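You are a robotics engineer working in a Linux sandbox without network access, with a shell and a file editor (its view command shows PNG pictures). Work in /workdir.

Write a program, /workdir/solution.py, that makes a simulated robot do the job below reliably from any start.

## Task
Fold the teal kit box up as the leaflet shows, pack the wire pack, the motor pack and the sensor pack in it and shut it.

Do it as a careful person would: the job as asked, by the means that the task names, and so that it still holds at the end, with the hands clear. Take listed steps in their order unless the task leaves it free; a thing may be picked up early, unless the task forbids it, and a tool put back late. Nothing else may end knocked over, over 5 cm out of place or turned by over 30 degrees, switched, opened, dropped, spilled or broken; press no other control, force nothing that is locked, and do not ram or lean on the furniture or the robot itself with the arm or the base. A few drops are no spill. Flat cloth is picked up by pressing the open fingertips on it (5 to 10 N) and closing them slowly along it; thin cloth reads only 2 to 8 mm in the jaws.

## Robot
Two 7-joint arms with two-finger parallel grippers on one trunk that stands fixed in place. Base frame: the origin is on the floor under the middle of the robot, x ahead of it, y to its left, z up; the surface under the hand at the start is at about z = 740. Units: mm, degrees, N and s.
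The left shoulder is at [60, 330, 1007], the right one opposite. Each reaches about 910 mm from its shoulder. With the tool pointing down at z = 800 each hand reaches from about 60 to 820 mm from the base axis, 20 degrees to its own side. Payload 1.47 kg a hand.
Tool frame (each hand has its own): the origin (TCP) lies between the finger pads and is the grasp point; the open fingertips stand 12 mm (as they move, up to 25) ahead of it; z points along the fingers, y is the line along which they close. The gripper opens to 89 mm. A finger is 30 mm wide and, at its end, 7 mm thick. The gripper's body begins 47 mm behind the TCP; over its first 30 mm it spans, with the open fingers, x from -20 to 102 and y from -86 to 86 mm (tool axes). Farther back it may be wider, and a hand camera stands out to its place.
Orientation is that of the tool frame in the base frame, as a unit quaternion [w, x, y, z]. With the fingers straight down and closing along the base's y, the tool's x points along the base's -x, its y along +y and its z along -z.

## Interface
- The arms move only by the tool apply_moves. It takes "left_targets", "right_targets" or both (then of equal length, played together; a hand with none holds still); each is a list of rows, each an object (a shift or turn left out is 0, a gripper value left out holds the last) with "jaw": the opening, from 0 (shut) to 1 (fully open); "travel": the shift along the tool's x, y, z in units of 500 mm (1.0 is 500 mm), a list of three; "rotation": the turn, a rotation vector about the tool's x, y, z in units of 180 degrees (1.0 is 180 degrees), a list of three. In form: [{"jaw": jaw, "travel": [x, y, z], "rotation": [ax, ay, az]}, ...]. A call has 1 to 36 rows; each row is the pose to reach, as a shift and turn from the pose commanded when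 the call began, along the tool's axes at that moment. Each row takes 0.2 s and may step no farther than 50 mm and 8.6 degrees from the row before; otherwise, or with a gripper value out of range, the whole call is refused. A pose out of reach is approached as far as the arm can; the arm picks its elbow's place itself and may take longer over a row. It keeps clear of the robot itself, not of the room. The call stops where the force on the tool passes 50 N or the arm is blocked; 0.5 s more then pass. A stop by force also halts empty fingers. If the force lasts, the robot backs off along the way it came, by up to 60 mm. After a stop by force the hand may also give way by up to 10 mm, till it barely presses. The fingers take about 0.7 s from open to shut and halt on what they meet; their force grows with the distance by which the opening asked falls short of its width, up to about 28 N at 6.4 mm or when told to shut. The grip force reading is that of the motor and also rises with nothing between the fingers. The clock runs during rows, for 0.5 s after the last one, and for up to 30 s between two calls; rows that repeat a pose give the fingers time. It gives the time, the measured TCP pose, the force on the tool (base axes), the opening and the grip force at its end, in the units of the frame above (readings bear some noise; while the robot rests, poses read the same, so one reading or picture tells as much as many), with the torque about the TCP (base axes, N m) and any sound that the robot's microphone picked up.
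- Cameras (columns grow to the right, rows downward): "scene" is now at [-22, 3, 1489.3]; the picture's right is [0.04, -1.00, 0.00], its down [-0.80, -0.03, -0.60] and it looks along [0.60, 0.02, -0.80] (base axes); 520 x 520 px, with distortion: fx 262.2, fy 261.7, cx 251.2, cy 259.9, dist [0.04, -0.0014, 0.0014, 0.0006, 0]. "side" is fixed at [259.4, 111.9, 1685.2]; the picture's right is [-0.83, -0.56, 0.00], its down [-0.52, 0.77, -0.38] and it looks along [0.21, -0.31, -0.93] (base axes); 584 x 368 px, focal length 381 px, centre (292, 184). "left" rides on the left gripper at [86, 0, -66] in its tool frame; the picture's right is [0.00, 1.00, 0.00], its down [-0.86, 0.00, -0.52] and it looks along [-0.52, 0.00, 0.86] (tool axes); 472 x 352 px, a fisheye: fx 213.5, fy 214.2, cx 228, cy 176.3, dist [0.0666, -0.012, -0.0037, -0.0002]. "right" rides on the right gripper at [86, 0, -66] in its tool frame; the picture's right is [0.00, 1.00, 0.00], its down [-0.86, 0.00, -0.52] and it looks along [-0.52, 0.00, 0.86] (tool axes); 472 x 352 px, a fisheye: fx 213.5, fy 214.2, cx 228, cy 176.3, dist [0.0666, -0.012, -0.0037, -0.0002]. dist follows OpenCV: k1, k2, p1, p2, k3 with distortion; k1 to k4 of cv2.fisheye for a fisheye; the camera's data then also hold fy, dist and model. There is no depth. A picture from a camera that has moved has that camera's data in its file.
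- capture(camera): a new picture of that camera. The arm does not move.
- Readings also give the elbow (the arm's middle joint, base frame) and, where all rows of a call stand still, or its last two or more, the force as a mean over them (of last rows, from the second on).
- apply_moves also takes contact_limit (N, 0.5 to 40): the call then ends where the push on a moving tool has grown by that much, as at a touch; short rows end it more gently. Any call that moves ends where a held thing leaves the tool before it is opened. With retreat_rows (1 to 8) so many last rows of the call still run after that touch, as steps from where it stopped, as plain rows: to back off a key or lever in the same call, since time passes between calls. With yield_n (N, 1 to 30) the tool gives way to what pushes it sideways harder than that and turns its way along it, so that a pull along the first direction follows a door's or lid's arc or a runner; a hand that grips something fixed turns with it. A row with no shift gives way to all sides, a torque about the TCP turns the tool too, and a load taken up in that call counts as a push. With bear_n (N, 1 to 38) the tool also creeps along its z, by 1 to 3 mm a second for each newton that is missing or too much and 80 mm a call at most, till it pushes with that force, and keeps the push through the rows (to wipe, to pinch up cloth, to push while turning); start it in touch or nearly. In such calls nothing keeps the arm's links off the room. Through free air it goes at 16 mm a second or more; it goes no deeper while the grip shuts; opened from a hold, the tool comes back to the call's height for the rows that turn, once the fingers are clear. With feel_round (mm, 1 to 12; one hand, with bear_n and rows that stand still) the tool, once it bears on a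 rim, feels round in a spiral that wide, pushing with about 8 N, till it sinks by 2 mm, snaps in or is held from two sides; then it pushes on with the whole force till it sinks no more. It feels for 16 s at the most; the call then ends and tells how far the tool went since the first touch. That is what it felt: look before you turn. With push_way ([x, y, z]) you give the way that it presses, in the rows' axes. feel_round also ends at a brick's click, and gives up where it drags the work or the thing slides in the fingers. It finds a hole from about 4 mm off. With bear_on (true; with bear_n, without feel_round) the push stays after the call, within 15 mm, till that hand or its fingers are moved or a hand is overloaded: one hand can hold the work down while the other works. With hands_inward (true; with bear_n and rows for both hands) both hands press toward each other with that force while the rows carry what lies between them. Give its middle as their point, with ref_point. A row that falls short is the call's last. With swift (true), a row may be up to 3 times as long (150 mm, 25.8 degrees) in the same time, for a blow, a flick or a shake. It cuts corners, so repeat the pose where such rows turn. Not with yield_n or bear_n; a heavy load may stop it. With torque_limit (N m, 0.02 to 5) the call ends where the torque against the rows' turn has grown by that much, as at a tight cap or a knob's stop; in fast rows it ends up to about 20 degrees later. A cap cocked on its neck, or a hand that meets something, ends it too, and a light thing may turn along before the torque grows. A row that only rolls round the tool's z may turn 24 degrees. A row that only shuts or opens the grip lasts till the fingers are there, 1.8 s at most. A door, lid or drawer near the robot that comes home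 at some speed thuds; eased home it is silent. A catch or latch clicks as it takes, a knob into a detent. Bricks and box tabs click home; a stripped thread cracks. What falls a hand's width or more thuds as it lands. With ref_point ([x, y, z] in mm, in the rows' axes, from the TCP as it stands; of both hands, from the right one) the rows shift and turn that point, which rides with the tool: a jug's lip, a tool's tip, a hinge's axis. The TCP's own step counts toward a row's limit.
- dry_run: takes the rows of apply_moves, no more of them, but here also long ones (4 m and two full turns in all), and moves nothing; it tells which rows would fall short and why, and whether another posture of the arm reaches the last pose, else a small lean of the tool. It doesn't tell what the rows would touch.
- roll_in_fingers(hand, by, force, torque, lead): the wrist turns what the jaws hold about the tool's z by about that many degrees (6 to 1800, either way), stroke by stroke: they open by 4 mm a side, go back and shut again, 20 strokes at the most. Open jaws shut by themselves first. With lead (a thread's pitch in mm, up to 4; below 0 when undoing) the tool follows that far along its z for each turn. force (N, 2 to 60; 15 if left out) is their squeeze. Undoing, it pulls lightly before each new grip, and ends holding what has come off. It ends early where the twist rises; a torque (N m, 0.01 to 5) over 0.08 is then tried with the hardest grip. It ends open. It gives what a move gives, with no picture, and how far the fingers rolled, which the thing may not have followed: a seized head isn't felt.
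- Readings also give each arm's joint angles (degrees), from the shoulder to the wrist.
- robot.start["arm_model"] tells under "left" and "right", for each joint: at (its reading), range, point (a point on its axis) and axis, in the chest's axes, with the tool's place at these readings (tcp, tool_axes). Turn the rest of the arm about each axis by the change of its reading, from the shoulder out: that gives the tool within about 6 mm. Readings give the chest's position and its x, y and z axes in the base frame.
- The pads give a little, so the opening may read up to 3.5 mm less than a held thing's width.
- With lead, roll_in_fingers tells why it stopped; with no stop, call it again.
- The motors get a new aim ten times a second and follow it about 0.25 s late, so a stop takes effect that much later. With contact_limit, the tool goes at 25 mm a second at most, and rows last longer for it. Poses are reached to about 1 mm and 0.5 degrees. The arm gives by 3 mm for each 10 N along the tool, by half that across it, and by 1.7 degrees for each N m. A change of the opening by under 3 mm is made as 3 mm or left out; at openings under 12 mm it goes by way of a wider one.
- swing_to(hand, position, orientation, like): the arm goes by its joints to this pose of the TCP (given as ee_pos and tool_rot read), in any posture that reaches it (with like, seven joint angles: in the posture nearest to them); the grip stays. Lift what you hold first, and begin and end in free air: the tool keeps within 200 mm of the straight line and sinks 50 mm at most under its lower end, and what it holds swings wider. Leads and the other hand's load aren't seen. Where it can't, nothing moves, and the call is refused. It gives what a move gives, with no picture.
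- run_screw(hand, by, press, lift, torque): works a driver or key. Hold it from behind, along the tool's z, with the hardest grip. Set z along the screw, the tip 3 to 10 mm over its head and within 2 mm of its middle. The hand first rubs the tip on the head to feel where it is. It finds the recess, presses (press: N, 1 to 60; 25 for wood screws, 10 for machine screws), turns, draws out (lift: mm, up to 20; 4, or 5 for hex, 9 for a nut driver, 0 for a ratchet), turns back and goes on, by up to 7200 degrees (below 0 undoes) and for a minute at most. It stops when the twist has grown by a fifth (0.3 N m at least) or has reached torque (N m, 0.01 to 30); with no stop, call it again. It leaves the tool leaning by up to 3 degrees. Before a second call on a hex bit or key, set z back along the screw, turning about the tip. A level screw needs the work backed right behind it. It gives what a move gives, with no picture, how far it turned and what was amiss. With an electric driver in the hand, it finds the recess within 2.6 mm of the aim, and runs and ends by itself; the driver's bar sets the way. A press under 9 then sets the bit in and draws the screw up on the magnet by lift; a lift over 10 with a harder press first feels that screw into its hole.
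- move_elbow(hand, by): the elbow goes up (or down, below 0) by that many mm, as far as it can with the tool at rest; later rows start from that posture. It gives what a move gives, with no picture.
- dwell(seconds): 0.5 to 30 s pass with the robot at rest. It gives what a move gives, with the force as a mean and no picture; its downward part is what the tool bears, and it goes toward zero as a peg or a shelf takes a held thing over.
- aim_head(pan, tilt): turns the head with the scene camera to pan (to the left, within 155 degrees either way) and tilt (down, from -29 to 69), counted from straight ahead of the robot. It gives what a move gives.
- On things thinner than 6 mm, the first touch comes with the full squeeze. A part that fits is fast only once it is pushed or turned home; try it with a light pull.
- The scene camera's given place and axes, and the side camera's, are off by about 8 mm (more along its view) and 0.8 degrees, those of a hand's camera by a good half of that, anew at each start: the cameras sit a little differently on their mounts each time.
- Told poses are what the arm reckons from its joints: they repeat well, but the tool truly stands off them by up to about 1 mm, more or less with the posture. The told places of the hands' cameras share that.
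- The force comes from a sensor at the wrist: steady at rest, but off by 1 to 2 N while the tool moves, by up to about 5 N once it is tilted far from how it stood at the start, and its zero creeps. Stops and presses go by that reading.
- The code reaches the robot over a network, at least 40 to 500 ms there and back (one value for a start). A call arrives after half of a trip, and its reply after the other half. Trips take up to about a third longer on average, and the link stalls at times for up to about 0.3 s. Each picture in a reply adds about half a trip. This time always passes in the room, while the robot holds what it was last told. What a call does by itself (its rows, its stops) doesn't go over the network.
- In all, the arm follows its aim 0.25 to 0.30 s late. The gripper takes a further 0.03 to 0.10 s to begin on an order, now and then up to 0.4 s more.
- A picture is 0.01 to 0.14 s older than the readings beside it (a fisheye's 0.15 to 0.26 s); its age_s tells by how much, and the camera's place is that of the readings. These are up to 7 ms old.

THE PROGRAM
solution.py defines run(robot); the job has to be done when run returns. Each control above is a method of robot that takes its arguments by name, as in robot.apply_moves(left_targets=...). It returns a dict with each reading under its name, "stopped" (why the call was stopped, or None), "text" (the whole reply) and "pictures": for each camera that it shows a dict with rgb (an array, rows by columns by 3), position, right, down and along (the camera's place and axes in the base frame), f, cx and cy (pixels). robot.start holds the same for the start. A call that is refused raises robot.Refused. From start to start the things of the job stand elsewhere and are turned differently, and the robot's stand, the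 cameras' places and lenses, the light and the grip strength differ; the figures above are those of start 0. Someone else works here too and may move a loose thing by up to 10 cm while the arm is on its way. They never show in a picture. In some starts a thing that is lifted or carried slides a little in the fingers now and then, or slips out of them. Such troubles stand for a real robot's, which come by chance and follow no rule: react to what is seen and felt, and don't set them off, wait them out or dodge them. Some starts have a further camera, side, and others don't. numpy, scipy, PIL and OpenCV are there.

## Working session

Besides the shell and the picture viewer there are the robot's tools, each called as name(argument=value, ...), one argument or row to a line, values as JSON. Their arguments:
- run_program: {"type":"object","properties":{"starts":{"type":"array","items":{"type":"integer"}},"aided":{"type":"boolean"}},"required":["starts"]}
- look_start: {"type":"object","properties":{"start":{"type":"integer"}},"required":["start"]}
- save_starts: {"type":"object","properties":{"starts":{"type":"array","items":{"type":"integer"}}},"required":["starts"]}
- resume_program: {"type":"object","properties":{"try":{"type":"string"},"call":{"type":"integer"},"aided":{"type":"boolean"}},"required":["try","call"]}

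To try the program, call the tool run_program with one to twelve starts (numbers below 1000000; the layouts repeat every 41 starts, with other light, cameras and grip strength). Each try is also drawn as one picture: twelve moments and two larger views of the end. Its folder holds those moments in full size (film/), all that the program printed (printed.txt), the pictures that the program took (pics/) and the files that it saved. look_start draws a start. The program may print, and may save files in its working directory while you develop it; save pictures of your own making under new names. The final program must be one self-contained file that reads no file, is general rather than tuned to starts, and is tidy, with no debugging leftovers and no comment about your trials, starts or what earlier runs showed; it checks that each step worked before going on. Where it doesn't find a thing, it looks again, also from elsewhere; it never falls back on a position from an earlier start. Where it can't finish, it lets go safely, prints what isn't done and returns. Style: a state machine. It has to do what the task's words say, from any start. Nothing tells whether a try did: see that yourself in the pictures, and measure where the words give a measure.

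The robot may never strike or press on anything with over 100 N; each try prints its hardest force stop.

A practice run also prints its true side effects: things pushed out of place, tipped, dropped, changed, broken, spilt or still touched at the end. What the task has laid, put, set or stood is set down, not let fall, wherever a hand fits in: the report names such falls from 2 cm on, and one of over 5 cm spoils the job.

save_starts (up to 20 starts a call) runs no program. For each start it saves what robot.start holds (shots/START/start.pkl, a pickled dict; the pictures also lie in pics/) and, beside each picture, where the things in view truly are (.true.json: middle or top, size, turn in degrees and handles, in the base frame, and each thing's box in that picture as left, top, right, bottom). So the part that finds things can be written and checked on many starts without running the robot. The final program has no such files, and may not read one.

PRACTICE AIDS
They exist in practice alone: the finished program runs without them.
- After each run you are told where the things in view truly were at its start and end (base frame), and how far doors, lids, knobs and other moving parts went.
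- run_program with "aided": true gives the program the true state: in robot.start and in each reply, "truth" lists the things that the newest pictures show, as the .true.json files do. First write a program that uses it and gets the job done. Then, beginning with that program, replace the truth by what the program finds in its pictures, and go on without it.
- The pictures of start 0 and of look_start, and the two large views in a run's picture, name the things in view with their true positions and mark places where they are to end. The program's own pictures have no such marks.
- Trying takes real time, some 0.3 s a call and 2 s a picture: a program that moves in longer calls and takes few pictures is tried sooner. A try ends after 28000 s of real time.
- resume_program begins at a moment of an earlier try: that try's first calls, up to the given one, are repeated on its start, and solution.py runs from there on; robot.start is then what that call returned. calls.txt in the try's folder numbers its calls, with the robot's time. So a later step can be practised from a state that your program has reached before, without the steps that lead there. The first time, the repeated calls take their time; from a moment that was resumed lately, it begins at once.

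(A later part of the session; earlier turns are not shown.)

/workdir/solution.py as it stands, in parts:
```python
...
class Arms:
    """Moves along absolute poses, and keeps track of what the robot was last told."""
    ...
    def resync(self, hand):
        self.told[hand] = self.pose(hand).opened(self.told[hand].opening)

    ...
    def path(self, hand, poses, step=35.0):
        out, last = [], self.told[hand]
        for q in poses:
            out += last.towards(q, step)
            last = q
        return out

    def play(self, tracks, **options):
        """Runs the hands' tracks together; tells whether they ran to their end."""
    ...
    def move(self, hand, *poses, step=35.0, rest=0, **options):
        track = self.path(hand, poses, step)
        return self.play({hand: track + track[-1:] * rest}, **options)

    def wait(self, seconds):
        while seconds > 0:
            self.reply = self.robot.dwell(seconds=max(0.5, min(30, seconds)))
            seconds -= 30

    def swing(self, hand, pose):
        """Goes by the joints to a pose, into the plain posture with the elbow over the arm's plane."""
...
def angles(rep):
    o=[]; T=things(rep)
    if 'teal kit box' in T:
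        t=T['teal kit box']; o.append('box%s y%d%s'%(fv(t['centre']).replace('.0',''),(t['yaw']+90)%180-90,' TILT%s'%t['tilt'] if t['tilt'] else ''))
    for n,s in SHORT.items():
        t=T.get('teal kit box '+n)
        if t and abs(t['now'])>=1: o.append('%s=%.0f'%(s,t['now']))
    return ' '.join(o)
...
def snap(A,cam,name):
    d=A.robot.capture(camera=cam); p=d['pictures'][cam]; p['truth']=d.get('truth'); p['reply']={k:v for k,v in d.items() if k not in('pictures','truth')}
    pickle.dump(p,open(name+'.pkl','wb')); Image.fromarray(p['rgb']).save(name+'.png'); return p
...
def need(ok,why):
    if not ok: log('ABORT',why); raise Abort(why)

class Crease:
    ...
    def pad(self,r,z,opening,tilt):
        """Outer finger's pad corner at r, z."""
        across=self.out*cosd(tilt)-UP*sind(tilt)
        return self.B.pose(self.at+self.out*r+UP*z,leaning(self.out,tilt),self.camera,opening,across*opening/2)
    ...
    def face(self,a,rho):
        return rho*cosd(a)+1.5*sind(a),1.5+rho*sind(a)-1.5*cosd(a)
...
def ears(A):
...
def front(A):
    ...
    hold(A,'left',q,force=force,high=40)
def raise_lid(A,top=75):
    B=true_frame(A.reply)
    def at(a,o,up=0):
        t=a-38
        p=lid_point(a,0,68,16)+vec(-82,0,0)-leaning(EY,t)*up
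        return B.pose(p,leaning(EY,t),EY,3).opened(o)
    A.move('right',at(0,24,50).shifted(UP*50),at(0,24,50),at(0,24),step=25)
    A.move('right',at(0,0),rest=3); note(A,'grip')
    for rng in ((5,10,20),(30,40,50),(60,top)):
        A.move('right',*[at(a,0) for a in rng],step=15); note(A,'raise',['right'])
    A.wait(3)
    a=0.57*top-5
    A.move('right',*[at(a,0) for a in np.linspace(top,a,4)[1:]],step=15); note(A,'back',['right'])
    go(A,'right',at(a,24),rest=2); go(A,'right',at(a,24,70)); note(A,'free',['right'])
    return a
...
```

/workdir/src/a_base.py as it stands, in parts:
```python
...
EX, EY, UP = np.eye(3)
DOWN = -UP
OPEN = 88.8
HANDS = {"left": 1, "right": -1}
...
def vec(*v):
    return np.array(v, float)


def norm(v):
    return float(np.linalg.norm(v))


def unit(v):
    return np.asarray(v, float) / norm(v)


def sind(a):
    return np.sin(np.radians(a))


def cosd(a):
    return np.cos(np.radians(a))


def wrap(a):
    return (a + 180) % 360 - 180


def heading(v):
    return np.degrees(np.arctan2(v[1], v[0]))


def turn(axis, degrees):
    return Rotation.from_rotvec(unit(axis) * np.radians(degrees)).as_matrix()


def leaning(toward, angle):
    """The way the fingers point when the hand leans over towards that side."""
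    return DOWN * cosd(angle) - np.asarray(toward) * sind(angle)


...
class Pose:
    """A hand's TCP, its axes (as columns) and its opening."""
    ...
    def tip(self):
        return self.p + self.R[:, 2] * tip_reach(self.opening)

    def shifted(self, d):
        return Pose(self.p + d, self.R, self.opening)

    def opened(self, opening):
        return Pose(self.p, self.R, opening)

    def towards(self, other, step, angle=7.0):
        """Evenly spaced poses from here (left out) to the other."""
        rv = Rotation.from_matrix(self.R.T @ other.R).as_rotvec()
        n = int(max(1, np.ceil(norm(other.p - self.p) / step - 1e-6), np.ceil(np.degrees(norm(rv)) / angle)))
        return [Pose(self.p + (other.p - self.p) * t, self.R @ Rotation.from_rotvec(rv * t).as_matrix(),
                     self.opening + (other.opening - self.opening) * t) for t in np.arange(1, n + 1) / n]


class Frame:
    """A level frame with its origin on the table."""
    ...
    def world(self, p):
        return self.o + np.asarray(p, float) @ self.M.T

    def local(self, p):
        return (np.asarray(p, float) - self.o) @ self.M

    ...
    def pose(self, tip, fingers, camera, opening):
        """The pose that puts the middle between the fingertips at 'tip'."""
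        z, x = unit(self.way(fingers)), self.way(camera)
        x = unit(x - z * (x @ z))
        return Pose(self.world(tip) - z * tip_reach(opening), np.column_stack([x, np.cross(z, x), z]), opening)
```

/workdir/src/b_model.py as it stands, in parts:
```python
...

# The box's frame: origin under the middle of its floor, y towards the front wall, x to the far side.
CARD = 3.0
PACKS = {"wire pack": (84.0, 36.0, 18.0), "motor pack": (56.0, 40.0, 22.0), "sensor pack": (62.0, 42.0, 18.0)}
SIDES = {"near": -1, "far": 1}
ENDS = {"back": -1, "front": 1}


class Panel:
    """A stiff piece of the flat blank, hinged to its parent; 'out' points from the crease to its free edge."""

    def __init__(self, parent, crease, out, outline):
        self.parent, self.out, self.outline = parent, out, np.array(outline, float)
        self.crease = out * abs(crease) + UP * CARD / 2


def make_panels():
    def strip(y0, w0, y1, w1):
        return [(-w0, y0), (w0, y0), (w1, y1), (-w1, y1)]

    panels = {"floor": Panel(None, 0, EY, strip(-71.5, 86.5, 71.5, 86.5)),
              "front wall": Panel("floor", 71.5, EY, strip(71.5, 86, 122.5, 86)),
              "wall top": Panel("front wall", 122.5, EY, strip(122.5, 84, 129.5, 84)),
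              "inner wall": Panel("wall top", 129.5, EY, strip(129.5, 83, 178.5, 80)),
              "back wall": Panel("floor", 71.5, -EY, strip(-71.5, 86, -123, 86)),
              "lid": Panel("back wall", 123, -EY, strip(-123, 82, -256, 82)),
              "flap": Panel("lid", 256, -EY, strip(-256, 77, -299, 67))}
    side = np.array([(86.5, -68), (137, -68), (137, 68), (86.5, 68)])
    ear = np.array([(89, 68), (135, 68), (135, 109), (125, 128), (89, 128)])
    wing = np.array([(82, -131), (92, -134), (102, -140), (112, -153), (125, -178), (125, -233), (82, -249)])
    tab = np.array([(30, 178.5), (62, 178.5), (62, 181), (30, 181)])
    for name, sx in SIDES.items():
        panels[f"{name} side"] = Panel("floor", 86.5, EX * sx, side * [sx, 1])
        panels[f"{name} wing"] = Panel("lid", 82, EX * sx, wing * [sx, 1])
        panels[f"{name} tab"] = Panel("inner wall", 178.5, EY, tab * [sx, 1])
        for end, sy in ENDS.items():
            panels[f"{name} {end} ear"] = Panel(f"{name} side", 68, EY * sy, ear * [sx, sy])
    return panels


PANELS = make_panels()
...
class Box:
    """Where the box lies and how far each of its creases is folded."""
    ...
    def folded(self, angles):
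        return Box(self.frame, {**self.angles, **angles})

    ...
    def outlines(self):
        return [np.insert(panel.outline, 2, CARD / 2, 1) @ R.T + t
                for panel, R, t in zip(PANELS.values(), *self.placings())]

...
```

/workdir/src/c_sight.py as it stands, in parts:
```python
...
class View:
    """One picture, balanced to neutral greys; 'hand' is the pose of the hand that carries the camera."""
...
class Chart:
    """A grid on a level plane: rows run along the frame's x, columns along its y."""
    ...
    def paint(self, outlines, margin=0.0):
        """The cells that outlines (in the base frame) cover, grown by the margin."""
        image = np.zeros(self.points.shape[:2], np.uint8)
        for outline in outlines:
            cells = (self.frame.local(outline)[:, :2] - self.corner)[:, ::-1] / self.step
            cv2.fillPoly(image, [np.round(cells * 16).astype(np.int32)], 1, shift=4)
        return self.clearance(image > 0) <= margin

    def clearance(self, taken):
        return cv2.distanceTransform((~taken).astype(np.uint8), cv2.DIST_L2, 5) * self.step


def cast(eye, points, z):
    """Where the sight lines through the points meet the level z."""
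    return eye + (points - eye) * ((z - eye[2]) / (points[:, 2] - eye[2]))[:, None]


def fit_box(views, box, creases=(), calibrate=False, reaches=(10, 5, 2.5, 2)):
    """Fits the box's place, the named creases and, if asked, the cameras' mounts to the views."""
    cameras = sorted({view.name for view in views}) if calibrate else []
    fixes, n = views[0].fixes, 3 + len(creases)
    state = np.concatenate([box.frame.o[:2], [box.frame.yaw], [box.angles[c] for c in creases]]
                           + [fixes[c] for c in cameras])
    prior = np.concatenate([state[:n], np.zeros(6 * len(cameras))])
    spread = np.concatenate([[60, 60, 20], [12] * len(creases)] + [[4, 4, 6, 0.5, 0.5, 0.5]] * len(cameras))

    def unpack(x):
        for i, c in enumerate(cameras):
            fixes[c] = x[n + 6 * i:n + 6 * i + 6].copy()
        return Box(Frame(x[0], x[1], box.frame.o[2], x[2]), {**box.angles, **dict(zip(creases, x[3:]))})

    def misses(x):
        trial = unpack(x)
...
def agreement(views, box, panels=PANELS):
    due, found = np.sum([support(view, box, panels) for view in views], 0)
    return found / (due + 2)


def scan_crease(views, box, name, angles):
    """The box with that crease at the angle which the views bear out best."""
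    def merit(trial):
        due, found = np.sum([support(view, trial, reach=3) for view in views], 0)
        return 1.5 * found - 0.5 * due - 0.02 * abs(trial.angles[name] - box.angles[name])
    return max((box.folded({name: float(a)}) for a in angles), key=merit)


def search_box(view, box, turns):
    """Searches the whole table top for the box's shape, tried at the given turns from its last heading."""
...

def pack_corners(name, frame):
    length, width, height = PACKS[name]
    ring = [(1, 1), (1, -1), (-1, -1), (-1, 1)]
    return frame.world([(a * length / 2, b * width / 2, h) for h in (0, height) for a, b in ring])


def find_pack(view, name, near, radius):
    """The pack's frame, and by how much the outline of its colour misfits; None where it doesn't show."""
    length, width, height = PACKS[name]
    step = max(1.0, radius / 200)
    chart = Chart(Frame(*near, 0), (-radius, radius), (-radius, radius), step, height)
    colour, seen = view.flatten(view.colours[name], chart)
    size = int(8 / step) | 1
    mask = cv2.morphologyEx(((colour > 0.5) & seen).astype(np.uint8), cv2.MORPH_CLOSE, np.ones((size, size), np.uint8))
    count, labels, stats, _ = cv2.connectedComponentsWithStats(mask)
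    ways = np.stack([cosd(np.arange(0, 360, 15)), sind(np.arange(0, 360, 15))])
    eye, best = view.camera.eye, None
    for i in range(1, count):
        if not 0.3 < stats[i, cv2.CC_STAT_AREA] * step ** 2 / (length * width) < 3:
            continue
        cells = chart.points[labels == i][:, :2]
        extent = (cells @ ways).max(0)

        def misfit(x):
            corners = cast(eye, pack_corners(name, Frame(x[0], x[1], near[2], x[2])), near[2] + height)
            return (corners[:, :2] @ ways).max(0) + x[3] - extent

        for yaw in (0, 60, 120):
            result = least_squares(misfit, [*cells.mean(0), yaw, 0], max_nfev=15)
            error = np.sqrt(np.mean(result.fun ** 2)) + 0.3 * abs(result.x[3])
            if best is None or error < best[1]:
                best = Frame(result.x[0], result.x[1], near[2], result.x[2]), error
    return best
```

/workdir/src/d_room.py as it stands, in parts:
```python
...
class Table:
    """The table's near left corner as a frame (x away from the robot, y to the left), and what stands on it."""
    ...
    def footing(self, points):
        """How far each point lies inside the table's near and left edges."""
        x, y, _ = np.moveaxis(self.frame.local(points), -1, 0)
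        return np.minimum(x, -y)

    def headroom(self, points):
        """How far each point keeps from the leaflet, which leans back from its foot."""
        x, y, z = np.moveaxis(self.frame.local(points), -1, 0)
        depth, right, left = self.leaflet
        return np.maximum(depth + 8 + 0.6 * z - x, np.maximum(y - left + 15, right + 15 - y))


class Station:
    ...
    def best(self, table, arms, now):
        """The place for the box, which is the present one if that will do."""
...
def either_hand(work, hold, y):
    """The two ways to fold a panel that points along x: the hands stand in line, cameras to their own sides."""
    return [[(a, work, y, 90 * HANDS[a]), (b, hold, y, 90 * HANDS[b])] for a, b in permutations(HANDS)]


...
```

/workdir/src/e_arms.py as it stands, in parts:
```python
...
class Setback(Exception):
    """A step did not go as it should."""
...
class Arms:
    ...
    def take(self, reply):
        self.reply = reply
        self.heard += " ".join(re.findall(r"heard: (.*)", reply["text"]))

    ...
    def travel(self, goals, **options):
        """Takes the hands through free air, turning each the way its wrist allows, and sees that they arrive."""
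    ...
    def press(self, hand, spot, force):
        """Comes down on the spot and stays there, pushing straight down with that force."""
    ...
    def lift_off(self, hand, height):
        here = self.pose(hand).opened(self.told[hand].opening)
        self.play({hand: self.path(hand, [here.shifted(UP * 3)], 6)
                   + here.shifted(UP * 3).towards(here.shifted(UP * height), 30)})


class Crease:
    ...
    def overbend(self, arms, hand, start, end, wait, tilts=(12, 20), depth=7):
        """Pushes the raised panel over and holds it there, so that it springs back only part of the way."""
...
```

```bash
cd /workdir; cat > src/f_job.py <<'E'
# ---------------------------------------------------------------- the job

class Job:
    """The states of the job. Each does one step, looks at what came of it and names the state to follow."""

    def __init__(self, robot):
        self.robot, self.arms = robot, Arms(robot)
        self.fixes = {name: np.zeros(6) for name in ("scene", *HANDS)}
        self.box, self.table = Box(Frame(400, 0, 740, 0)), None
        self.packs, self.packed, self.bends = {}, [], {}

    # ------------------------------------------------------------ looking

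    def view(self, name):
        picture = self.robot.capture(camera=name)["pictures"][name]
        return View(name, picture, self.fixes, self.arms.pose(name) if name in HANDS else None)

    def lookout(self, hand, height=180):
        return self.box.frame.pose((0, 90 if hand == "left" else -150, height), DOWN, EX, 40)

    def look(self, scanned=(), creases=()):
        """Measures the box with both hands' cameras; the 'scanned' creases may stand at any angle."""
        self.arms.travel({hand: self.lookout(hand) for hand in HANDS})
        views = [self.view(hand) for hand in HANDS]
        box = fit_box(views, self.box)
        for name in scanned:
            box = scan_crease(views, box, name, range(0, 121, 6))
        box = fit_box(views, box, [*scanned, *creases], reaches=(5, 3, 2))
        need(agreement(views, box) > 0.55, "the box isn't where it was")
        self.box = box
        return views

    def glance(self, hand):
        """Makes sure from where the hand is that the box has stayed put."""
        views = [self.view(hand)]
        box = fit_box(views, self.box, reaches=(6, 3, 2), slack=(3, 3, 1))
        need(agreement(views, box) > 0.4 and norm(box.frame.o - self.box.frame.o) < 8, "the box has moved")
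        self.box = box

    def overview(self):
        """The table as the head sees it, with the hands drawn aside."""
        z = self.box.frame.o[2]
        self.arms.travel({hand: Frame(400, 260 * side, z, 0).pose((0, 0, 330), DOWN, EX, 40)
                          for hand, side in HANDS.items()})
        return self.view("scene")

    def spot_packs(self, views):
        """Notes where the loose packs are, by the view that shows each of them best."""
        for name in PACKS:
            if name not in self.packed:
                sightings = [find_pack(view, name, self.packs.get(name, self.box.frame).o, radius)
                             for view in views for radius in ([150] if name in self.packs else [600])]
                sightings = [s for s in sightings if s and s[1] < 9]
                if sightings:
                    self.packs[name] = min(sightings, key=lambda s: s[1])[0]

    # ------------------------------------------------------------ moving things

    def easiest(self, hands, spots):
        """The hand that reaches all these poses best."""
        return min(hands, key=lambda hand: sum(self.arms.strain(hand, q.p, heading(q.R[:, 0])) for q in spots)
                   + 0.01 * norm(spots[0].p - self.arms.shoulders[hand]))

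    def route(self, goal):
        """The box's way to the goal, drawn back from the leaflet where it turns."""
        now, pivot = self.box.frame, vec(0, -50, 0)
        change, frames = wrap(goal.yaw - now.yaw), []
        for t in np.linspace(0, 1, 5 + int(abs(change) / 7)):
            yaw = now.yaw + change * t
            o = now.world(pivot) * (1 - t) + goal.world(pivot) * t - turn(UP, yaw) @ pivot
            corners = np.concatenate(Box(Frame(*o, yaw), self.box.angles).outlines())
            back = max(0, 8 - self.table.headroom(corners).min()) if 0 < t < 1 else 0
            frames.append(Frame(*o - self.table.frame.way(EX) * back, yaw))
        return frames

    def settle(self, station):
        """Slides the box to where the hands can work on it, and puts aside the packs that are in the way."""
        for _ in range(6):
            goal = station.best(self.table, self.arms, self.box.frame)
            route = self.route(goal)
            needed = [goal.world(station.room)] + [o for f in route for o in Box(f, self.box.angles).outlines()]
            free = self.table.chart.clearance(self.table.chart.paint(needed))
            blocking = [name for name, frame in self.packs.items() if name not in self.packed
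                        and self.table.chart.read(free, pack_rim(name, frame)).min() < 8]
            if blocking:
                self.put_aside(blocking, free)
            elif goal is self.box.frame:
                return
            else:
                self.slide(route)
            self.spot_packs(self.look())
        raise Setback("the box can't be brought to its place")

    def slide(self, route):
        """Drags the box by pressing the open fingertips on a panel that lies flat."""
        camera = turn(UP, -route[0].yaw - wrap(route[-1].yaw - route[0].yaw) / 2) @ EX
        spots = [frame.pose((0, -190 if self.packed else -10, CARD), DOWN, camera, 75) for frame in route]
        hand = self.easiest(HANDS, spots)
        self.arms.travel({hand: spots[0].shifted(UP * 90), other(hand): self.aside(other(hand))})
        self.arms.press(hand, spots[0], 20)
        lead = self.arms.told[hand].p - spots[0].p
        self.box = Box(route[-1], self.box.angles)
        track = self.arms.path(hand, [q.shifted(lead) for q in spots[1:]], 12)
        overshoot = unit(spots[-1].p - spots[-2].p + UP * 1e-6) * 4
        self.arms.play({hand: track + [track[-1].shifted(overshoot)] * 2})
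        self.arms.lift_off(hand, 90)

    def aside(self, hand):
        return Frame(400, 330 * HANDS[hand], self.box.frame.o[2], 0).pose((0, 0, 260), DOWN, EX, 40)

    def grips(self, name, frame, lengthwise):
        """The ways to grip a pack that lies at the frame, each with the room that the hand has there."""
        length, width, _ = PACKS[name]
        span = length if lengthwise else width
        others = [pack_rim(n, f) for n, f in self.packs.items() if n != name and n not in self.packed]
        walls = [o for o in self.box.outlines() if o[:, 2].max() > frame.o[2] + 8]
        free = self.table.chart.clearance(self.table.chart.paint(others + walls))
        for way in (1, -1):
            q = frame.pose((0, 0, GRIP_HEIGHT), DOWN, (EY if lengthwise else EX) * way, span)
            fingers = [q.tip + q.R @ vec(x, side * (span / 2 + 20), 0) for x in (-15, 0, 15) for side in (-1, 1)]
            body = q.p + vec((112, -30, -55), (112, 30, -55), (0, -88, -70), (0, 88, -70)) @ q.R.T
            room = min(self.table.chart.read(free, np.array(fingers)).min() - 2,
                       self.table.headroom(np.vstack([body, fingers])).min())
            yield room, q

    def best_grip(self, name, choices):
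        """The hand and pose that suit best, and whether there is room for them."""
        def drawback(choice):
            hand, room, q = choice
            yaw = heading(q.R[:, 0])
            return 10 * max(0, 8 - room) + self.arms.strain(hand, q.p, yaw) + 0.05 * abs(yaw + 20 * HANDS[hand])

        hand, room, q = min(((hand, *grip) for hand in HANDS for lengthwise in choices
                             for grip in self.grips(name, self.packs[name], lengthwise)), key=drawback)
        return hand, q, room > 0

    def pick(self, name, choices):
        """Takes the pack, found anew from close above it; returns the hand and its grip on the pack."""
        for _ in range(4):
            hand, q, roomy = self.best_grip(name, choices)
            need(roomy, f"there is no room to grip the {name}")
            hover = q.opened(min(OPEN, q.opening + 24)).shifted(UP * 90)
            if norm(self.arms.told[hand].p - hover.p) > 10 or len(self.arms.told[hand].towards(hover, 10, 10)) > 1:
                self.arms.travel({hand: hover, other(hand): self.aside(other(hand))})
                seen = find_pack(self.view(hand), name, self.packs[name].o, 170)
                need(seen and seen[1] < 5, f"the {name} isn't where it was")
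                self.packs[name] = seen[0]
                continue
            need(not self.arms.move(hand, hover.shifted(DOWN * 55), q.opened(hover.opening), step=25, contact_limit=5),
                 f"a finger landed on the {name}")
            self.arms.move(hand, q.opened(q.opening - 6), rest=4)
            need(self.holding(hand, q), f"the grip on the {name} failed")
            return hand, q
        raise Setback(f"the {name} can't be sighted")

    def holding(self, hand, grip):
        return -4.5 < self.arms.pose(hand).opening - grip.opening < 3

    def carry(self, name, hand, grip, target, height):
        """Takes the held pack over to the target pose and sets it down there by touch."""
        tight = target.opened(grip.opening - 6)
        self.arms.move(hand, self.arms.told[hand].shifted(UP * height), step=20, carrying=True)
        self.arms.travel({hand: tight.shifted(UP * (height + grip.p[2] - target.p[2]))}, carrying=True)
        need(self.holding(hand, grip), f"the {name} slipped out")
        self.arms.move(hand, tight.shifted(DOWN * 4), step=8, carrying=True, contact_limit=4)
        landed = self.arms.pose(hand)
        if landed.p[2] > target.p[2] + 12:
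            self.arms.move(hand, tight.shifted(UP * height), step=20, carrying=True)
            raise Setback(f"the {name} met something on its way down")
        self.arms.move(hand, landed.opened(grip.opening + 8), rest=2)
        self.arms.lift_off(hand, 90)

    def put_aside(self, names, free):
        """Moves the first of these packs that can be gripped to the nearest place that is out of the way."""
        choices = {name: (False, True) if PACKS[name][0] < 70 else (False,) for name in names}
        name = max(names, key=lambda n: self.best_grip(n, choices[n])[2])
        chart, (length, width, _) = self.table.chart, PACKS[name]
        others = [pack_rim(n, f) for n, f in self.packs.items() if n != name and n not in self.packed]
        hand, grip = self.pick(name, choices[name])
        reach = np.hypot(length, width) / 2
        margin = np.min([free - reach - 15, chart.clearance(chart.paint(others)) - reach - 28,
                         self.table.footing(chart.points) - reach - 5,
                         self.table.headroom(chart.points) - reach - 55], 0)
        effort = (20 * np.maximum(0, -margin) + 5 * self.arms.strain(hand, chart.points, 0)
                  + 0.2 * np.linalg.norm(chart.points - self.packs[name].o, axis=-1))
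        place = Frame(*chart.points[np.unravel_index(effort.argmin(), effort.shape)], self.table.frame.yaw)
        target = place.pose((0, 0, GRIP_HEIGHT), DOWN, EX, grip.opening)
        self.carry(name, hand, grip, target, 62 if self.box.angles["near side"] else 32)
        self.packs[name] = Frame(*place.o, place.yaw + (90 if grip.opening > width else 0))

    # ------------------------------------------------------------ folding

    def fold_up(self, name, aim, holder, spot, camera, stage, wait=10):
        """Folds a panel up while the other hand holds the card down, further each time that it falls short."""
        worker, angle = other(holder), self.box.angles[name]
        at, out, length = FOLDS[name]
        end = 12 + aim / 0.64
        if name in self.bends and angle > 40:
            end = self.bends[name] + (aim - angle) / 0.64
        self.arms.travel({holder: spot.shifted(UP * 80), worker: stage})
        self.arms.press(holder, spot, 38)
        self.arms.travel({worker: Crease(self.box.frame, at, out, camera, length).pad(length + 6, 100, 45, 6)})
        self.glance(worker)
        crease = Crease(self.box.frame, at, out, camera, length)
        if angle < 28:
            crease.pry(self.arms, worker, 72)
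        else:
            self.arms.move(worker, crease.pad(length + 6, 100, 0, 12))
        self.bends[name] = min(end, 157)
        crease.overbend(self.arms, worker, max(26, angle - 10), self.bends[name], wait)
        self.box = self.box.folded({name: aim})
        self.arms.move(worker, stage.opened(0))
        self.arms.lift_off(holder, 100)

    def fold_across(self, name, aim, hold):
        """Folds a side or a wing with whichever hand reaches it better; the cameras point apart."""
        (x, y, _), frame = FOLDS[name][0], self.box.frame
        hold = -np.sign(x) * hold

        def strain(way):
            return sum(self.arms.strain(hand, frame.world((px, py, 0)), frame.yaw + camera) ** 2
                       for hand, px, py, camera in way) + (way[0][0] == "left")

        worker = min(either_hand(x * 2, hold, y), key=strain)[0][0]
        camera = EY * HANDS[worker]
        stage = frame.pose(vec(np.sign(x) * 60, y, 130) + camera * 170, DOWN, camera, 45)
        self.fold_up(name, aim, other(worker), frame.pose((hold, y, CARD), DOWN, -camera, 0), camera, stage)

    def twist_ear(self, hand, side, end):
        """Straddles the ear with the fingers and swings it round its upright crease."""
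        sx, sy, name = SIDES[side], ENDS[end], f"{side} {end} ear"
        start = self.box.angles[name] if self.box.angles[name] > 20 else 0

        def at(angle, z=36, opening=7):
            way = vec(-sx * sind(angle), sy * cosd(angle), 0)
            return self.box.frame.pose(vec(87 * sx, 68 * sy, z) + way * 42, DOWN, -sx * way, opening)

        self.arms.travel({hand: at(start, 100, 40)})
        self.glance(hand)
        around = at(start, 36, 40).shifted(self.box.frame.way(EX * sx * 4))
        need(not self.arms.move(hand, around, step=25, contact_limit=5), f"a finger landed on the {name}")
        self.arms.move(hand, at(start), rest=2)
        self.arms.move(hand, *map(at, np.linspace(start, 152, 12)[1:]), step=15)
        self.arms.wait(2)
        self.arms.move(hand, at(130), at(110), at(85), at(78, 36, 20), at(78, 100, 20), step=20)
        self.box = self.box.folded({name: 82})

    def hold_floor(self):
        """The right hand holds the floor down, leaning clear of the left hand's work on the front."""
        spot = self.box.frame.pose((0, -40, CARD + 7 * sind(20)), leaning(-EY, 20), EX, 0)
        self.arms.travel({"right": spot.shifted(UP * 90), "left": self.box.frame.pose((0, 160, 130), DOWN, EX, 45)})
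        self.arms.press("right", spot, 36)
        self.glance("left")

    # ------------------------------------------------------------ states

    def survey(self):
        z = self.box.frame.o[2]
        self.arms.travel({hand: q.shifted(UP * max(0, z + 340 - q.p[2])) for hand, q in self.arms.told.items()})
        for hand, side in HANDS.items():
            self.arms.swing(hand, Frame(400, 260 * side, z, 0).pose((0, 0, 330), DOWN, EX, self.arms.told[hand].opening))
        for pan, tilt in ((-10, 56), (-30, 50), (15, 60)):
            self.arms.take(self.robot.aim_head(pan=pan, tilt=tilt))
            self.scene = self.overview()
            box = fit_box([self.scene], search_box(self.scene, self.box, range(0, 360, 5)), reaches=(5, 3, 2))
            if agreement([self.scene], box) > 0.55:
                self.box = box
                return "calibrate"
        raise Setback("the flat box doesn't show")

    def calibrate(self):
        """Feels for the table's height, then finds how the cameras sit by looking at the blank from all round."""
        views, frame = [self.scene], self.box.frame
        middle = Frame(*frame.world((0, -30, 0)), 0)
        toucher = self.easiest(HANDS, [middle.pose((0, 0, 0), DOWN, EX, 0)])
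        for hand in (toucher, other(toucher)):
            out = (middle.o - self.arms.shoulders[hand]) * [1, 1, 0]
            place = Frame(*middle.o + unit(out) * (np.clip(norm(out), 360, 620) - norm(out)), heading(out) / 2)
            for yaw, height in ((0, 200), (-85, 130), (85, 130)):
                self.arms.travel({hand: place.pose((0, 0, height), DOWN, turn(UP, yaw) @ EX, OPEN),
                                  other(hand): self.aside(other(hand))})
                views.append(self.view(hand))
            if hand == toucher:
                self.arms.travel({hand: middle.pose((0, 0, 45), DOWN, EX, 0)})
                need(self.arms.move(hand, middle.pose((0, 0, -30), DOWN, EX, 0), step=4, contact_limit=4),
                     "the table isn't felt")
                frame = Frame(*frame.o[:2], self.arms.pose(hand).tip[2] - CARD + 0.5, frame.yaw)
                self.arms.lift_off(hand, 150)
        box = search_box(views[1], Box(frame), range(-4, 5, 2))
        box = fit_box(views[1:], box, calibrate=True, reaches=(12, 8, 5, 3))
        box = fit_box(views, box, calibrate=True, reaches=(8, 5, 3, 2, 2))
        need(all(agreement([view], box) > 0.5 for view in views), "the views of the blank disagree")
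        self.box, self.table = box, Table(self.scene, box)
        self.spot_packs([self.scene])
        self.spot_packs(views[1::3])
        return "fold_sides"

    def fold_sides(self):
        todo = [name for name in ("near side", "far side") if self.box.angles[name] < 82]
        if not todo:
            return "turn_ears"
        self.settle(WALLS)
        self.fold_across(todo[0], 87, 62)
        self.spot_packs(self.look(todo[:1]))
        return "fold_sides"

    def turn_ears(self):
        for end, worker, spot in (("back", "right", (45, 128, CARD)), ("front", "left", (0, -190, CARD))):
            todo = [side for side in SIDES if self.box.angles[f"{side} {end} ear"] < 65]
            if todo:
                self.settle(WALLS)
                spot = self.box.frame.pose(spot, DOWN, EX, 75)
                self.arms.travel({other(worker): spot.shifted(UP * 90), worker: self.lookout(worker)})
                self.arms.press(other(worker), spot, 25)
                for side in todo:
                    self.twist_ear(worker, side, end)
                self.arms.lift_off(other(worker), 100)
                self.spot_packs(self.look([f"{side} {end} ear" for side in todo], ["near side", "far side"]))
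                return "turn_ears"
        return "roll_front"

    def roll_front(self):
        """Breaks the wall top's crease while the front lies flat, so that it will hook over the ears."""
        if self.box.angles["wall top"] > 60:
            return "lock_front"
        self.settle(WALLS)
        self.hold_floor()
        if self.box.angles["wall top"] < 28:
            Crease(self.box.frame, (0, 124.5, 0), EY, EX, 54).pry(self.arms, "left", 80, push=10, wait=2)
        Crease(self.box.frame, (0, 124.5, 2), EY, EX, 52).overbend(self.arms, "left", 24, 158, 6, (0, 0), 12)
        self.box = self.box.folded({"wall top": 84, "inner wall": 4})
        self.arms.lift_off("right", 100)
        self.look(["wall top"], ["front wall"])
        return "roll_front"

    def lock_front(self):
        """Raises the front wall and pinches the inner wall down over the ears until its tabs click in."""
        arms = self.arms
        self.hold_floor()
        crease = Crease(self.box.frame, (0, 71.5, 0), EY, EX, 59)
        crease.pry(arms, "left", 55, push=9, opening=85, tilt=20)
        arms.move("left", crease.pad(62, 10, 85, 35), rest=1)
        arms.resync("left")
        arms.move("left", *[crease.pad(*crease.face(a, 42), 85, 35) for a in np.linspace(18, 94, 11)], step=6, rest=2)

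        def vee(inner, front, rho):
            r, z = crease.face(front, rho)
            dr = r - (51 * cosd(front) - 7 + 32 * cosd(inner) + 1.5 * sind(inner))
            dz = 1.5 + 51 * sind(front) + 32 * sind(inner) - 1.5 * cosd(inner) - z
            return crease.pad(r, z, np.hypot(dr, dz), heading((dr, dz)))

        def pinch(tilt, opening, depth=31):
            return crease.pad(1.5 - depth * sind(tilt), 53 - depth * cosd(tilt), opening, tilt)

        for rows in (((165, 94, 42), (178, 93, 41)), ((188, 92, 38), (198, 92, 35)),
                     ((208, 91, 31), (218, 90, 27)), ((228, 90, 23), (240, 90, 19))):
            arms.move("left", *[vee(*row) for row in rows], step=8)
        arms.heard = ""
        arms.move("left", pinch(-4, 34, 27), pinch(-13, 31, 29), step=5)
        for _ in range(5):
            arms.move("left", pinch(-13, 27), rest=1)
            for tilt, opening in ((-11, 23), (-9, 20), (-7, 17), (-5, 14), (-3, 11)):
                arms.move("left", pinch(tilt, opening).opened(0), rest=1)
            if arms.pose("left").opening < 13:
                break
        arms.move("left", pinch(-8, 14).opened(0), rest=1)
        arms.move("left", crease.pad(21.5, 22, 50, 0), rest=2)
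        arms.lift_off("left", 90)
        arms.lift_off("right", 100)
        self.box = self.box.folded(LOCKED)
        self.spot_packs(self.look(["front wall"]))
        need(self.box.angles["front wall"] > 80, "the inner wall's tabs didn't catch")
        return "pack"

    def pack(self):
        todo = [name for name in PACKS if name not in self.packed]
        if not todo:
            return "fold_wings"
        name = todo[0]
        x, lengthwise = BERTHS[name]
        need(name in self.packs, f"the {name} doesn't show")
        if not self.best_grip(name, [lengthwise])[2]:
            free = self.table.chart.clearance(self.table.chart.paint(self.box.outlines()))
            self.put_aside(sorted(todo, key=lambda n: norm(self.packs[n].o - self.packs[name].o))[:2], free - 30)
            return "pack"
        hand, grip = self.pick(name, [lengthwise])
        target = self.box.frame.pose((x, 0, CARD + GRIP_HEIGHT), DOWN, EX if lengthwise else -EY * HANDS[hand], grip.opening)
        self.carry(name, hand, grip, target, 64)
        self.packs[name] = Frame(*self.box.frame.world((x, 0, CARD)), self.box.frame.yaw + 90)
        self.packed.append(name)
        self.spot_packs(self.look())
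        return "pack"

    def fold_wings(self):
        todo = [name for name in ("near wing", "far wing") if self.box.angles[name] < 85]
        if not todo:
            return "fold_flap"
        self.settle(WINGS)
        self.fold_across(todo[0], 90, 58)
        self.look(todo[:1])
        return "fold_wings"

    def fold_flap(self):
        if self.box.angles["flap"] > 50:
            return "raise_lid"
        self.settle(WINGS)
        frame = self.box.frame
        self.fold_up("flap", 64, "left", frame.pose((0, -145, CARD + 7 * sind(15)), leaning(EY, 15), EX, 0), EX,
                     frame.pose((0, -330, 130), DOWN, EX, 45), wait=5)
        self.look(["flap"])
        return "fold_flap"

    def raise_lid(self):
        """Breaks the back wall's crease by lifting the lid at a wing, with the tray held down by its rim."""
        self.settle(LID)
        arms, frame = self.arms, self.box.frame

        def at(angle, opening, back=0):
            fingers = leaning(EY, angle - 38)
            return frame.pose(lid_point(angle, 0, 68, 16) - EX * 82 - fingers * back, fingers, EY, 3).opened(opening)

        rim = frame.pose((86.5, 56 - 15 * cosd(50), 52 + 15 * sind(50)), leaning(EY, 50), -EY, 0)
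        arms.travel({"left": rim.shifted(UP * 40), "right": at(0, 24, 50).shifted(UP * 50)})
        arms.press("left", rim, 22)
        arms.move("right", at(0, 24, 50), at(0, 24), step=25)
        arms.move("right", at(0, 0), rest=3)
        need(1.5 < arms.pose("right").opening < 6, "the grip on the wing failed")
        arms.move("right", *[at(a, 0) for a in (5, 10, 20, 30, 40, 50, 60, 75)], step=12)
        arms.wait(3)
        arms.move("right", *[at(a, 0) for a in (63, 50, 38)], step=15)
        arms.move("right", at(38, 24), rest=2)
        arms.move("right", at(38, 24, 70))
        self.box = self.box.folded({"back wall": 30})
        return "shut_lid"

    def shut_lid(self):
        """Pushes the lid over, clamps it to the back wall, tucks the flap in and presses the lid home."""
        arms, frame = self.arms, self.box.frame

        def push(back, lid, tilt, rho=105):
            slant = abs(sind(back + lid + tilt))
            return frame.pose(lid_point(back, lid, rho, -CARD / 2 - 7 * slant), leaning(-EY, tilt), EX, 0)

        def clamp(lid, gap=0.5):
            p, q = lid_point(90, lid, 60, -CARD / 2), vec(0, -73 - gap, 29)
            return frame.pose((p + q) / 2, leaning(-EY, heading((p - q)[1:])), EX, norm(p - q))

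        def tuck(lid, flap, rho, tilt, gap=0):
            off = CARD / 2 + gap
            p = lid_point(90, lid, 133 + rho * cosd(flap) + off * sind(flap), rho * sind(flap) - off * cosd(flap))
            return frame.pose(p + (EY * cosd(tilt) - UP * sind(tilt)) * 7, leaning(EY, tilt), EX, 0)

        arms.travel({"right": frame.pose((-40, -200, 200), DOWN, EX, 0)})
        arms.travel({"right": frame.pose((0, -270, 160), leaning(-EY, 55), EX, 0)})
        arms.move("right", push(26, 0, 62, 165), push(28, 0, 62))
        arms.move("right", *[push(*row) for row in ((38, 3, 62), (50, 10, 58), (70, 12, 54), (90, 14, 54),
                                                    (90, 30, 54, 85), (90, 45, 54, 65))], step=12)
        arms.move("right", clamp(46, 5), clamp(48), step=8, rest=2)
        arms.lift_off("left", 12)
        arms.move("left", arms.told["left"].shifted(frame.way((0, 90, 30))))
        arms.move("right", clamp(56), clamp(64), step=8, rest=1)
        arms.travel({"left": frame.pose((0, 150, 130), leaning(EY, 40), EX, 0)})
        self.box = self.box.folded({"back wall": 90, "lid": 61})
        self.glance("left")
        frame = self.box.frame
        arms.move("left", tuck(64, 60, 32, 40, 12))
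        arms.move("left", *[tuck(64, *row) for row in ((60, 32, 40), (75, 31, 38), (90, 30, 35), (102, 28, 30),
                                                       (112, 27, 25))], step=4, rest=1)
        for lid, flap, rho in ((68, 111, 25), (72, 109, 23), (77, 105, 20)):
            arms.play({"left": arms.path("left", [tuck(lid, flap, rho, 25)], 4),
                       "right": arms.path("right", [clamp(lid)], 2)})
        arms.move("left", *[arms.told["left"].shifted(frame.way(d)) for d in ((0, 30, 10), (0, 90, 50))], step=15)
        arms.move("right", *map(clamp, (82, 87, 92, 94)), step=2, rest=1)
        arms.wait(8)
        arms.move("right", clamp(85, 8), step=5)
        arms.move("right", arms.told["right"].shifted(frame.way((0, -50, 100))))
        self.box = self.box.folded({"lid": 90, "flap": 90})
        return "check"

    def check(self):
        self.arms.wait(10)
        self.look(["lid"], ["back wall"])
        need(self.box.angles["lid"] + self.box.angles["back wall"] > 172, "the lid isn't shut")
        return "done"

    def recover(self):
        """Lets go, lifts both hands clear and finds the box and the packs anew."""
        for hand in HANDS:
            here = self.arms.pose(hand)
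            if here.opening > max(1.5, self.arms.told[hand].opening + 1):
                self.arms.move(hand, here.opened(min(OPEN, here.opening + 15)), rest=3)
            self.arms.lift_off(hand, max(5, self.box.frame.o[2] + 150 - here.tip[2]))
        if self.table:
            scene = self.overview()
            self.box = fit_box([scene], search_box(scene, self.box, range(-40, 41, 4)), reaches=(5, 3, 2))
            self.packs = {name: frame for name, frame in self.packs.items() if name in self.packed}
            self.spot_packs([scene])
            self.spot_packs(self.look())


def run(robot):
    job, state, setbacks = Job(robot), "survey", 0
    while state != "done":
        try:
            state = getattr(job, state)()
        except (Setback, robot.Refused) as trouble:
            setbacks += 1
            print(f"{state}: {trouble}")
            try:
                job.recover()
            except (Setback, robot.Refused) as more:
                print(f"recover: {more}")
            if setbacks > 2:
                print(f"Not done: stopped at {state}.")
                return
    print("The box is folded, packed and shut.")
E
python - <<'E'
s=open('/workdir/src/b_model.py').read()
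s=s.replace('''ENDS = {"back": -1, "front": 1}
''','''ENDS = {"back": -1, "front": 1}
GRIP_HEIGHT = 4.5
# Each pack's x in the box, and whether it is gripped by its ends.
BERTHS = {"wire pack": (-46, False), "motor pack": (1, True), "sensor pack": (50, True)}
# The panels that are folded straight up: a point on the crease, the way to the free edge and how far that is.
FOLDS = {"near side": ((-86.5, 0, 0), -EX, 50.5), "far side": ((86.5, 0, 0), EX, 50.5),
         "near wing": ((-82, -205, 0), -EX, 43), "far wing": ((82, -205, 0), EX, 43),
         "flap": ((0, -256, 0), -EY, 43)}
LOCKED = {"front wall": 90, "wall top": 84, "inner wall": 95, "near side": 89, "far side": 89,
          "near front ear": 90, "far front ear": 90}
''')
s+='''
def lid_point(back, lid, rho, inward):
    """The point that is rho along the lid and that far off its inner side, given the two creases' angles."""
    a = back + lid
    return vec(0, -71.5 - 51.5 * cosd(back) - rho * cosd(a) + inward * sind(a),
               CARD / 2 + 51.5 * sind(back) + rho * sind(a) + inward * cosd(a))


def pack_rim(name, frame):
    length, width, _ = PACKS[name]
    ring = [(1, 1), (1, 0), (1, -1), (0, -1), (-1, -1), (-1, 0), (-1, 1), (0, 1)]
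    return frame.world([(a * length / 2, b * width / 2, 0) for a, b in ring])


'''
open('/workdir/src/b_model.py','w').write(s)
s=open('/workdir/src/c_sight.py').read()
s=s.replace("reaches=(10, 5, 2.5, 2)):","reaches=(10, 5, 2.5, 2), slack=(60, 60, 20)):").replace("[[60, 60, 20], [12]","[slack, [12]")
s=s.replace('''    def clearance(self, taken):
''','''    def read(self, image, points):
        cells = (self.frame.local(points)[:, :2] - self.corner) / self.step
        return map_coordinates(image, cells.T, order=1, mode="nearest")

    def clearance(self, taken):
''')
s=s.replace("return cv2.distanceTransform((~taken).astype(np.uint8), cv2.DIST_L2, 5) * self.step","return np.minimum(cv2.distanceTransform((~taken).astype(np.uint8), cv2.DIST_L2, 5), 999) * self.step")
a=s.index('def pack_corners('); b=s.index('def find_pack(')
s=s[:a]+s[b:]
s=s.replace('''            corners = cast(eye, pack_corners(name, Frame(x[0], x[1], near[2], x[2])), near[2] + height)
''','''            foot = pack_rim(name, Frame(x[0], x[1], near[2], x[2]))
            corners = np.vstack([foot, cast(eye, foot, near[2] + height)])
''')
open('/workdir/src/c_sight.py','w').write(s)
s=open('/workdir/src/a_base.py').read()
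s=s.replace('''def turn(axis''','''def other(hand):
    return "left" if hand == "right" else "right"


def turn(axis''')
open('/workdir/src/a_base.py','w').write(s)
E
cat > src/z_debug.py <<'E'


# ================================================================ debug only
import pickle, time, traceback
DBG = {'calls': 0, 'truth': {}, 'job': None, 'n': 0}
def log(*a):
    with open('log.txt', 'a') as f: print(*a, file=f)
def fv(v): return '(' + ' '.join('%.0f' % x for x in v) + ')'
def fv1(v): return '(' + ' '.join('%.1f' % x for x in v) + ')'
SH = {n: ''.join(w[0] for w in n.split()).upper() for n in PANELS}; SH.update({'flap': 'FLAP', 'lid': 'LID', 'far wing': 'FWG', 'near wing': 'NWG'})
def tname(n): return 'teal kit box ' + n.replace('near', 'right').replace('far', 'left').replace('wing', 'lid wing').replace('flap', 'lid flap')
def true_box():
    T = DBG['now']
    if 'teal kit box' not in T: return None
    b = T['teal kit box']; yaw = b['yaw'] - 180
    P = [(0, 0)]; Q = [b['centre'][:2]]
    for n, p in (('front wall', (0, 71.5)), ('back wall', (0, -71.5)), ('left side', (86.5, 0)), ('right side', (-86.5, 0))):
        t = T.get('teal kit box ' + n)
        if t: P.append(p); Q.append(t['pivot'][:2])
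    P = np.array(P, float); Q = np.array(Q, float)
    if len(P) >= 3:
        a = P - P.mean(0); c = Q - Q.mean(0); y2 = np.degrees(np.arctan2((a[:, 0] * c[:, 1] - a[:, 1] * c[:, 0]).sum(), (a * c).sum()))
        yaw = yaw + np.clip(wrap(y2 - yaw), -0.5, 0.5)
    o = Q.mean(0) - turn(UP, yaw)[:2, :2] @ P.mean(0)
    return Frame(o[0], o[1], 740, yaw)
def tang(n):
    t = DBG['truth'].get(tname(n)); return None if t is None else t['now']
def err(frame):
    B = true_box()
    return '' if B is None else 'err%s' % fv1([*B.local(frame.o)[:2], wrap(frame.yaw - B.yaw)])
class Spy:
    def __init__(self, robot):
        self.r, self.start, self.Refused = robot, robot.start, robot.Refused; self.eat(robot.start)
    def eat(self, d):
        if 'truth' in d:
            DBG['now'] = {t['name']: t for t in d['truth']}; DBG['truth'].update(DBG['now'])
        DBG.setdefault('now', {})
        if 'time' in d: DBG['t'] = d['time']
    def __getattr__(self, name):
        def call(**kw):
            try: d = getattr(self.r, name)(**kw)
            except self.Refused as e:
                log('   REFUSED', name, str(e)[:200]); raise
            DBG['calls'] += 1; self.eat(d)
            for l in d['text'].split('\n'):
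                if any(w in l for w in ('heard', 'reach', 'stopped', 'slid')) and 'held thing' not in l and 'as much as' not in l: log('   ! #%d' % DBG['calls'], l[:190])
            if name == 'apply_moves' and DBG.get('trace'):
                J = DBG['job']; s = ''
                B = true_box() or J.box.frame
                for h in HANDS:
                    if h + '_targets' in kw:
                        w, x, y, z = d[h + '_tool_rot']; q = Pose(d[h + '_ee_pos'], Rotation.from_quat([x, y, z, w]).as_matrix(), d[h + '_opening'])
                        s += ' %s%s F%s o%.0f' % (h[0].upper(), fv(B.local(q.tip)), fv(np.array(d[h + '_wrist_force']) @ B.M), q.opening)
                tb = DBG['now'].get('teal kit box')
                tl = '' if not tb else (' T%d' % tb['tilt'] if tb['tilt'] else '') + ' b' + fv([*J.box.frame.local(B.o)[:2], wrap(B.yaw - J.box.frame.yaw)])
                with open('trace.txt', 'a') as f: print('#%d %s%s |' % (DBG['calls'], DBG['state'], s) + tl, ' '.join('%s=%.0f' % (SH[n], DBG['now'][tname(n)]['now']) for n in PANELS if tname(n) in DBG['now'] and abs(DBG['now'][tname(n)]['now']) >= 1), file=f)
            return d
        return call
def wrapm(name, after):
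    f = getattr(Job, name)
    def g(self, *a, **k):
        r = f(self, *a, **k); after(self, r, *a, **k); return r
    setattr(Job, name, g)
def a_view(J, v, name):
    DBG['n'] += 1; DBG['last'] = (DBG.get('last', []) + [v])[-2:]
    pickle.dump(dict(name=name, picture=v.picture, hand=v.hand and (v.hand.p, v.hand.R, v.hand.opening), fixes={k: x.copy() for k, x in J.fixes.items()}, truth=dict(DBG['truth']), now=DBG['now'],
                     box=(*J.box.frame.o, J.box.frame.yaw), angles=J.box.angles, state=DBG['state']), open('v%04d.pkl' % DBG['calls'], 'wb'))
def a_look(J, views, scanned=(), creases=(), **k):
    log('  look #%d' % DBG['calls'], fv([*J.box.frame.o[:2], J.box.frame.yaw]), err(J.box.frame), 'ag%.2f' % agreement(views, J.box),
        ' '.join('%s=%.0f/%s' % (SH[n], J.box.angles[n], tang(n)) for n in [*scanned, *creases]))
def a_glance(J, r, hand, *a, **k): log('  glance #%d' % DBG['calls'], err(J.box.frame), 'ag%.2f' % agreement(DBG['last'][-1:], J.box))
def a_pick(J, r, name, *a):
    t = DBG['truth'].get(name); f = J.packs[name]
    log('  pick #%d' % DBG['calls'], name, r[0], fv(f.o[:2]), t and 'err' + fv1([*(f.o[:2] - t['centre'][:2]), (f.yaw - t['yaw'] + 90) % 180 - 90]), 'o%.1f' % J.arms.pose(r[0]).opening)
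def a_slide(J, r, route): log('  slide', fv([*route[0].o[:2], route[0].yaw]), '->', fv([*route[-1].o[:2], route[-1].yaw]), err(route[-1]))
def a_cal(J, r): log('  cal z%.1f' % J.box.frame.o[2], err(J.box.frame), 'table', fv([*J.table.frame.o[:2], J.table.frame.yaw]), fv(J.table.leaflet), list(J.packs).__len__())
for n_, f_ in (('view', a_view), ('look', a_look), ('glance', a_glance), ('pick', a_pick), ('slide', a_slide), ('calibrate', a_cal)): wrapm(n_, f_)
def F4(f): return (*map(float, f.o), float(f.yaw))
def dump(J):
    return dict(fixes={k: v.tolist() for k, v in J.fixes.items()}, box=F4(J.box.frame), angles={k: float(v) for k, v in J.box.angles.items()},
                table=J.table and (F4(J.table.frame), tuple(map(float, J.table.leaflet))), packs={k: F4(f) for k, f in J.packs.items()},
                told={h: (q.p.tolist(), q.R.tolist(), float(q.opening)) for h, q in J.arms.told.items()},
                rest={k: v for k, v in J.__dict__.items() if isinstance(v, (list, int, float, str, dict)) and k not in ('fixes', 'packs')})
def restore(J, s):
    J.fixes.update({k: np.array(v) for k, v in s['fixes'].items()}); J.box = Box(Frame(*s['box']), s['angles'])
    if s['table']:
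        J.table = Table.__new__(Table); J.table.frame = Frame(*s['table'][0]); J.table.leaflet = s['table'][1]; J.table.chart = Chart(J.table.frame, (-260, 560), (-1000, 260), 4.0)
    J.packs = {k: Frame(*f) for k, f in s['packs'].items()}; J.__dict__.update(s['rest'])
    J.arms.told = {h: Pose(p, np.array(R), o) for h, (p, R, o) in s['told'].items()}
class Halt(Exception): pass
STATES_ = [n for n in 'survey calibrate fold_sides turn_ears roll_front lock_front pack fold_wings fold_flap raise_lid shut_lid check recover'.split() + EXTRA if hasattr(Job, n)]
def wraps(name):
    f = getattr(Job, name)
    def g(self, *a):
        if RESUME and not DBG.get('resumed'):
            DBG['resumed'] = 1; restore(self, RESUME['job']); DBG['calls'] = RESUME['calls']; return RESUME['state']
        if name in STOP: raise Halt()
        DBG['job'] = self; DBG['state'] = name
        with open('states.txt', 'a') as o: print(repr(dict(calls=DBG['calls'], state=name, job=dump(self))).replace('np.float64', ''), file=o)
        c = DBG['calls']; t = DBG['t']
        if name != DBG.get('prev'): log('%s #%d %.0fs' % (name, c, t))
        DBG['prev'] = name
        try: return f(self, *a)
        except Setback as e:
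            log('  SETBACK #%d' % DBG['calls'], str(e)[:150]); raise
    setattr(Job, name, g)
for n_ in STATES_: wraps(n_)
real_run = run
def run(robot):
    DBG['trace'] = True
    t0 = time.process_time()
    try: real_run(Spy(robot))
    except Halt: pass
    except Exception:
        log(traceback.format_exc()[-900:])
    log('END %.0fs cpu %.0fs' % (DBG['t'], time.process_time() - t0), ' '.join('%s=%s' % (SH[n], tang(n)) for n in PANELS if tang(n)).replace('.0', ''))
E
cat > build.py <<'E'
#!/usr/bin/env python3
"""build.py [final] [stop=a,b] [resume=runs/0NN_startS:call] [patch=file]"""
import sys,glob
A=dict(a.split('=',1) if '=' in a else (a,'') for a in sys.argv[1:])
parts=sorted(glob.glob('/workdir/src/[a-h]_*.py'))
s='\n\n\n'.join(open(p).read().strip('\n') for p in parts)+'\n'
if 'final' not in A:
    res=None
    if 'resume' in A:
        d,c=A['resume'].split(':')
        res=[x for x in map(eval,open('/workdir/'+d+'/states.txt')) if x['calls']==int(c)][-1]
        if 'state' in A: res['state']=A['state']
    if 'patch' in A: s+='\n'+open(A['patch']).read()
    s+='\nRESUME=%r\nSTOP=%r\nEXTRA=%r\n'%(res,A.get('stop','').split(','),[])+open('/workdir/src/z_debug.py').read()
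open('/workdir/solution.py','w').write(s); compile(s,'s','exec'); print(len(s.split('\n')),'lines')
E
chmod +x build.py; ./build.py stop=turn_ears; python -m pyflakes solution.py 2>&1 | head; python -c "exec(open('solution.py').read())"
cat > L <<'E'
#!/bin/bash
n=${2:-$(ls /workdir/runs | tail -1 | cut -c1-3)}; for d in /workdir/runs/${n}_*; do echo "== $d" | sed 's,/workdir/runs/,,'; tail -${1:-100} $d/log.txt; done
E
```

```text
1480 lines
python3.13: No module named pyflakes
```

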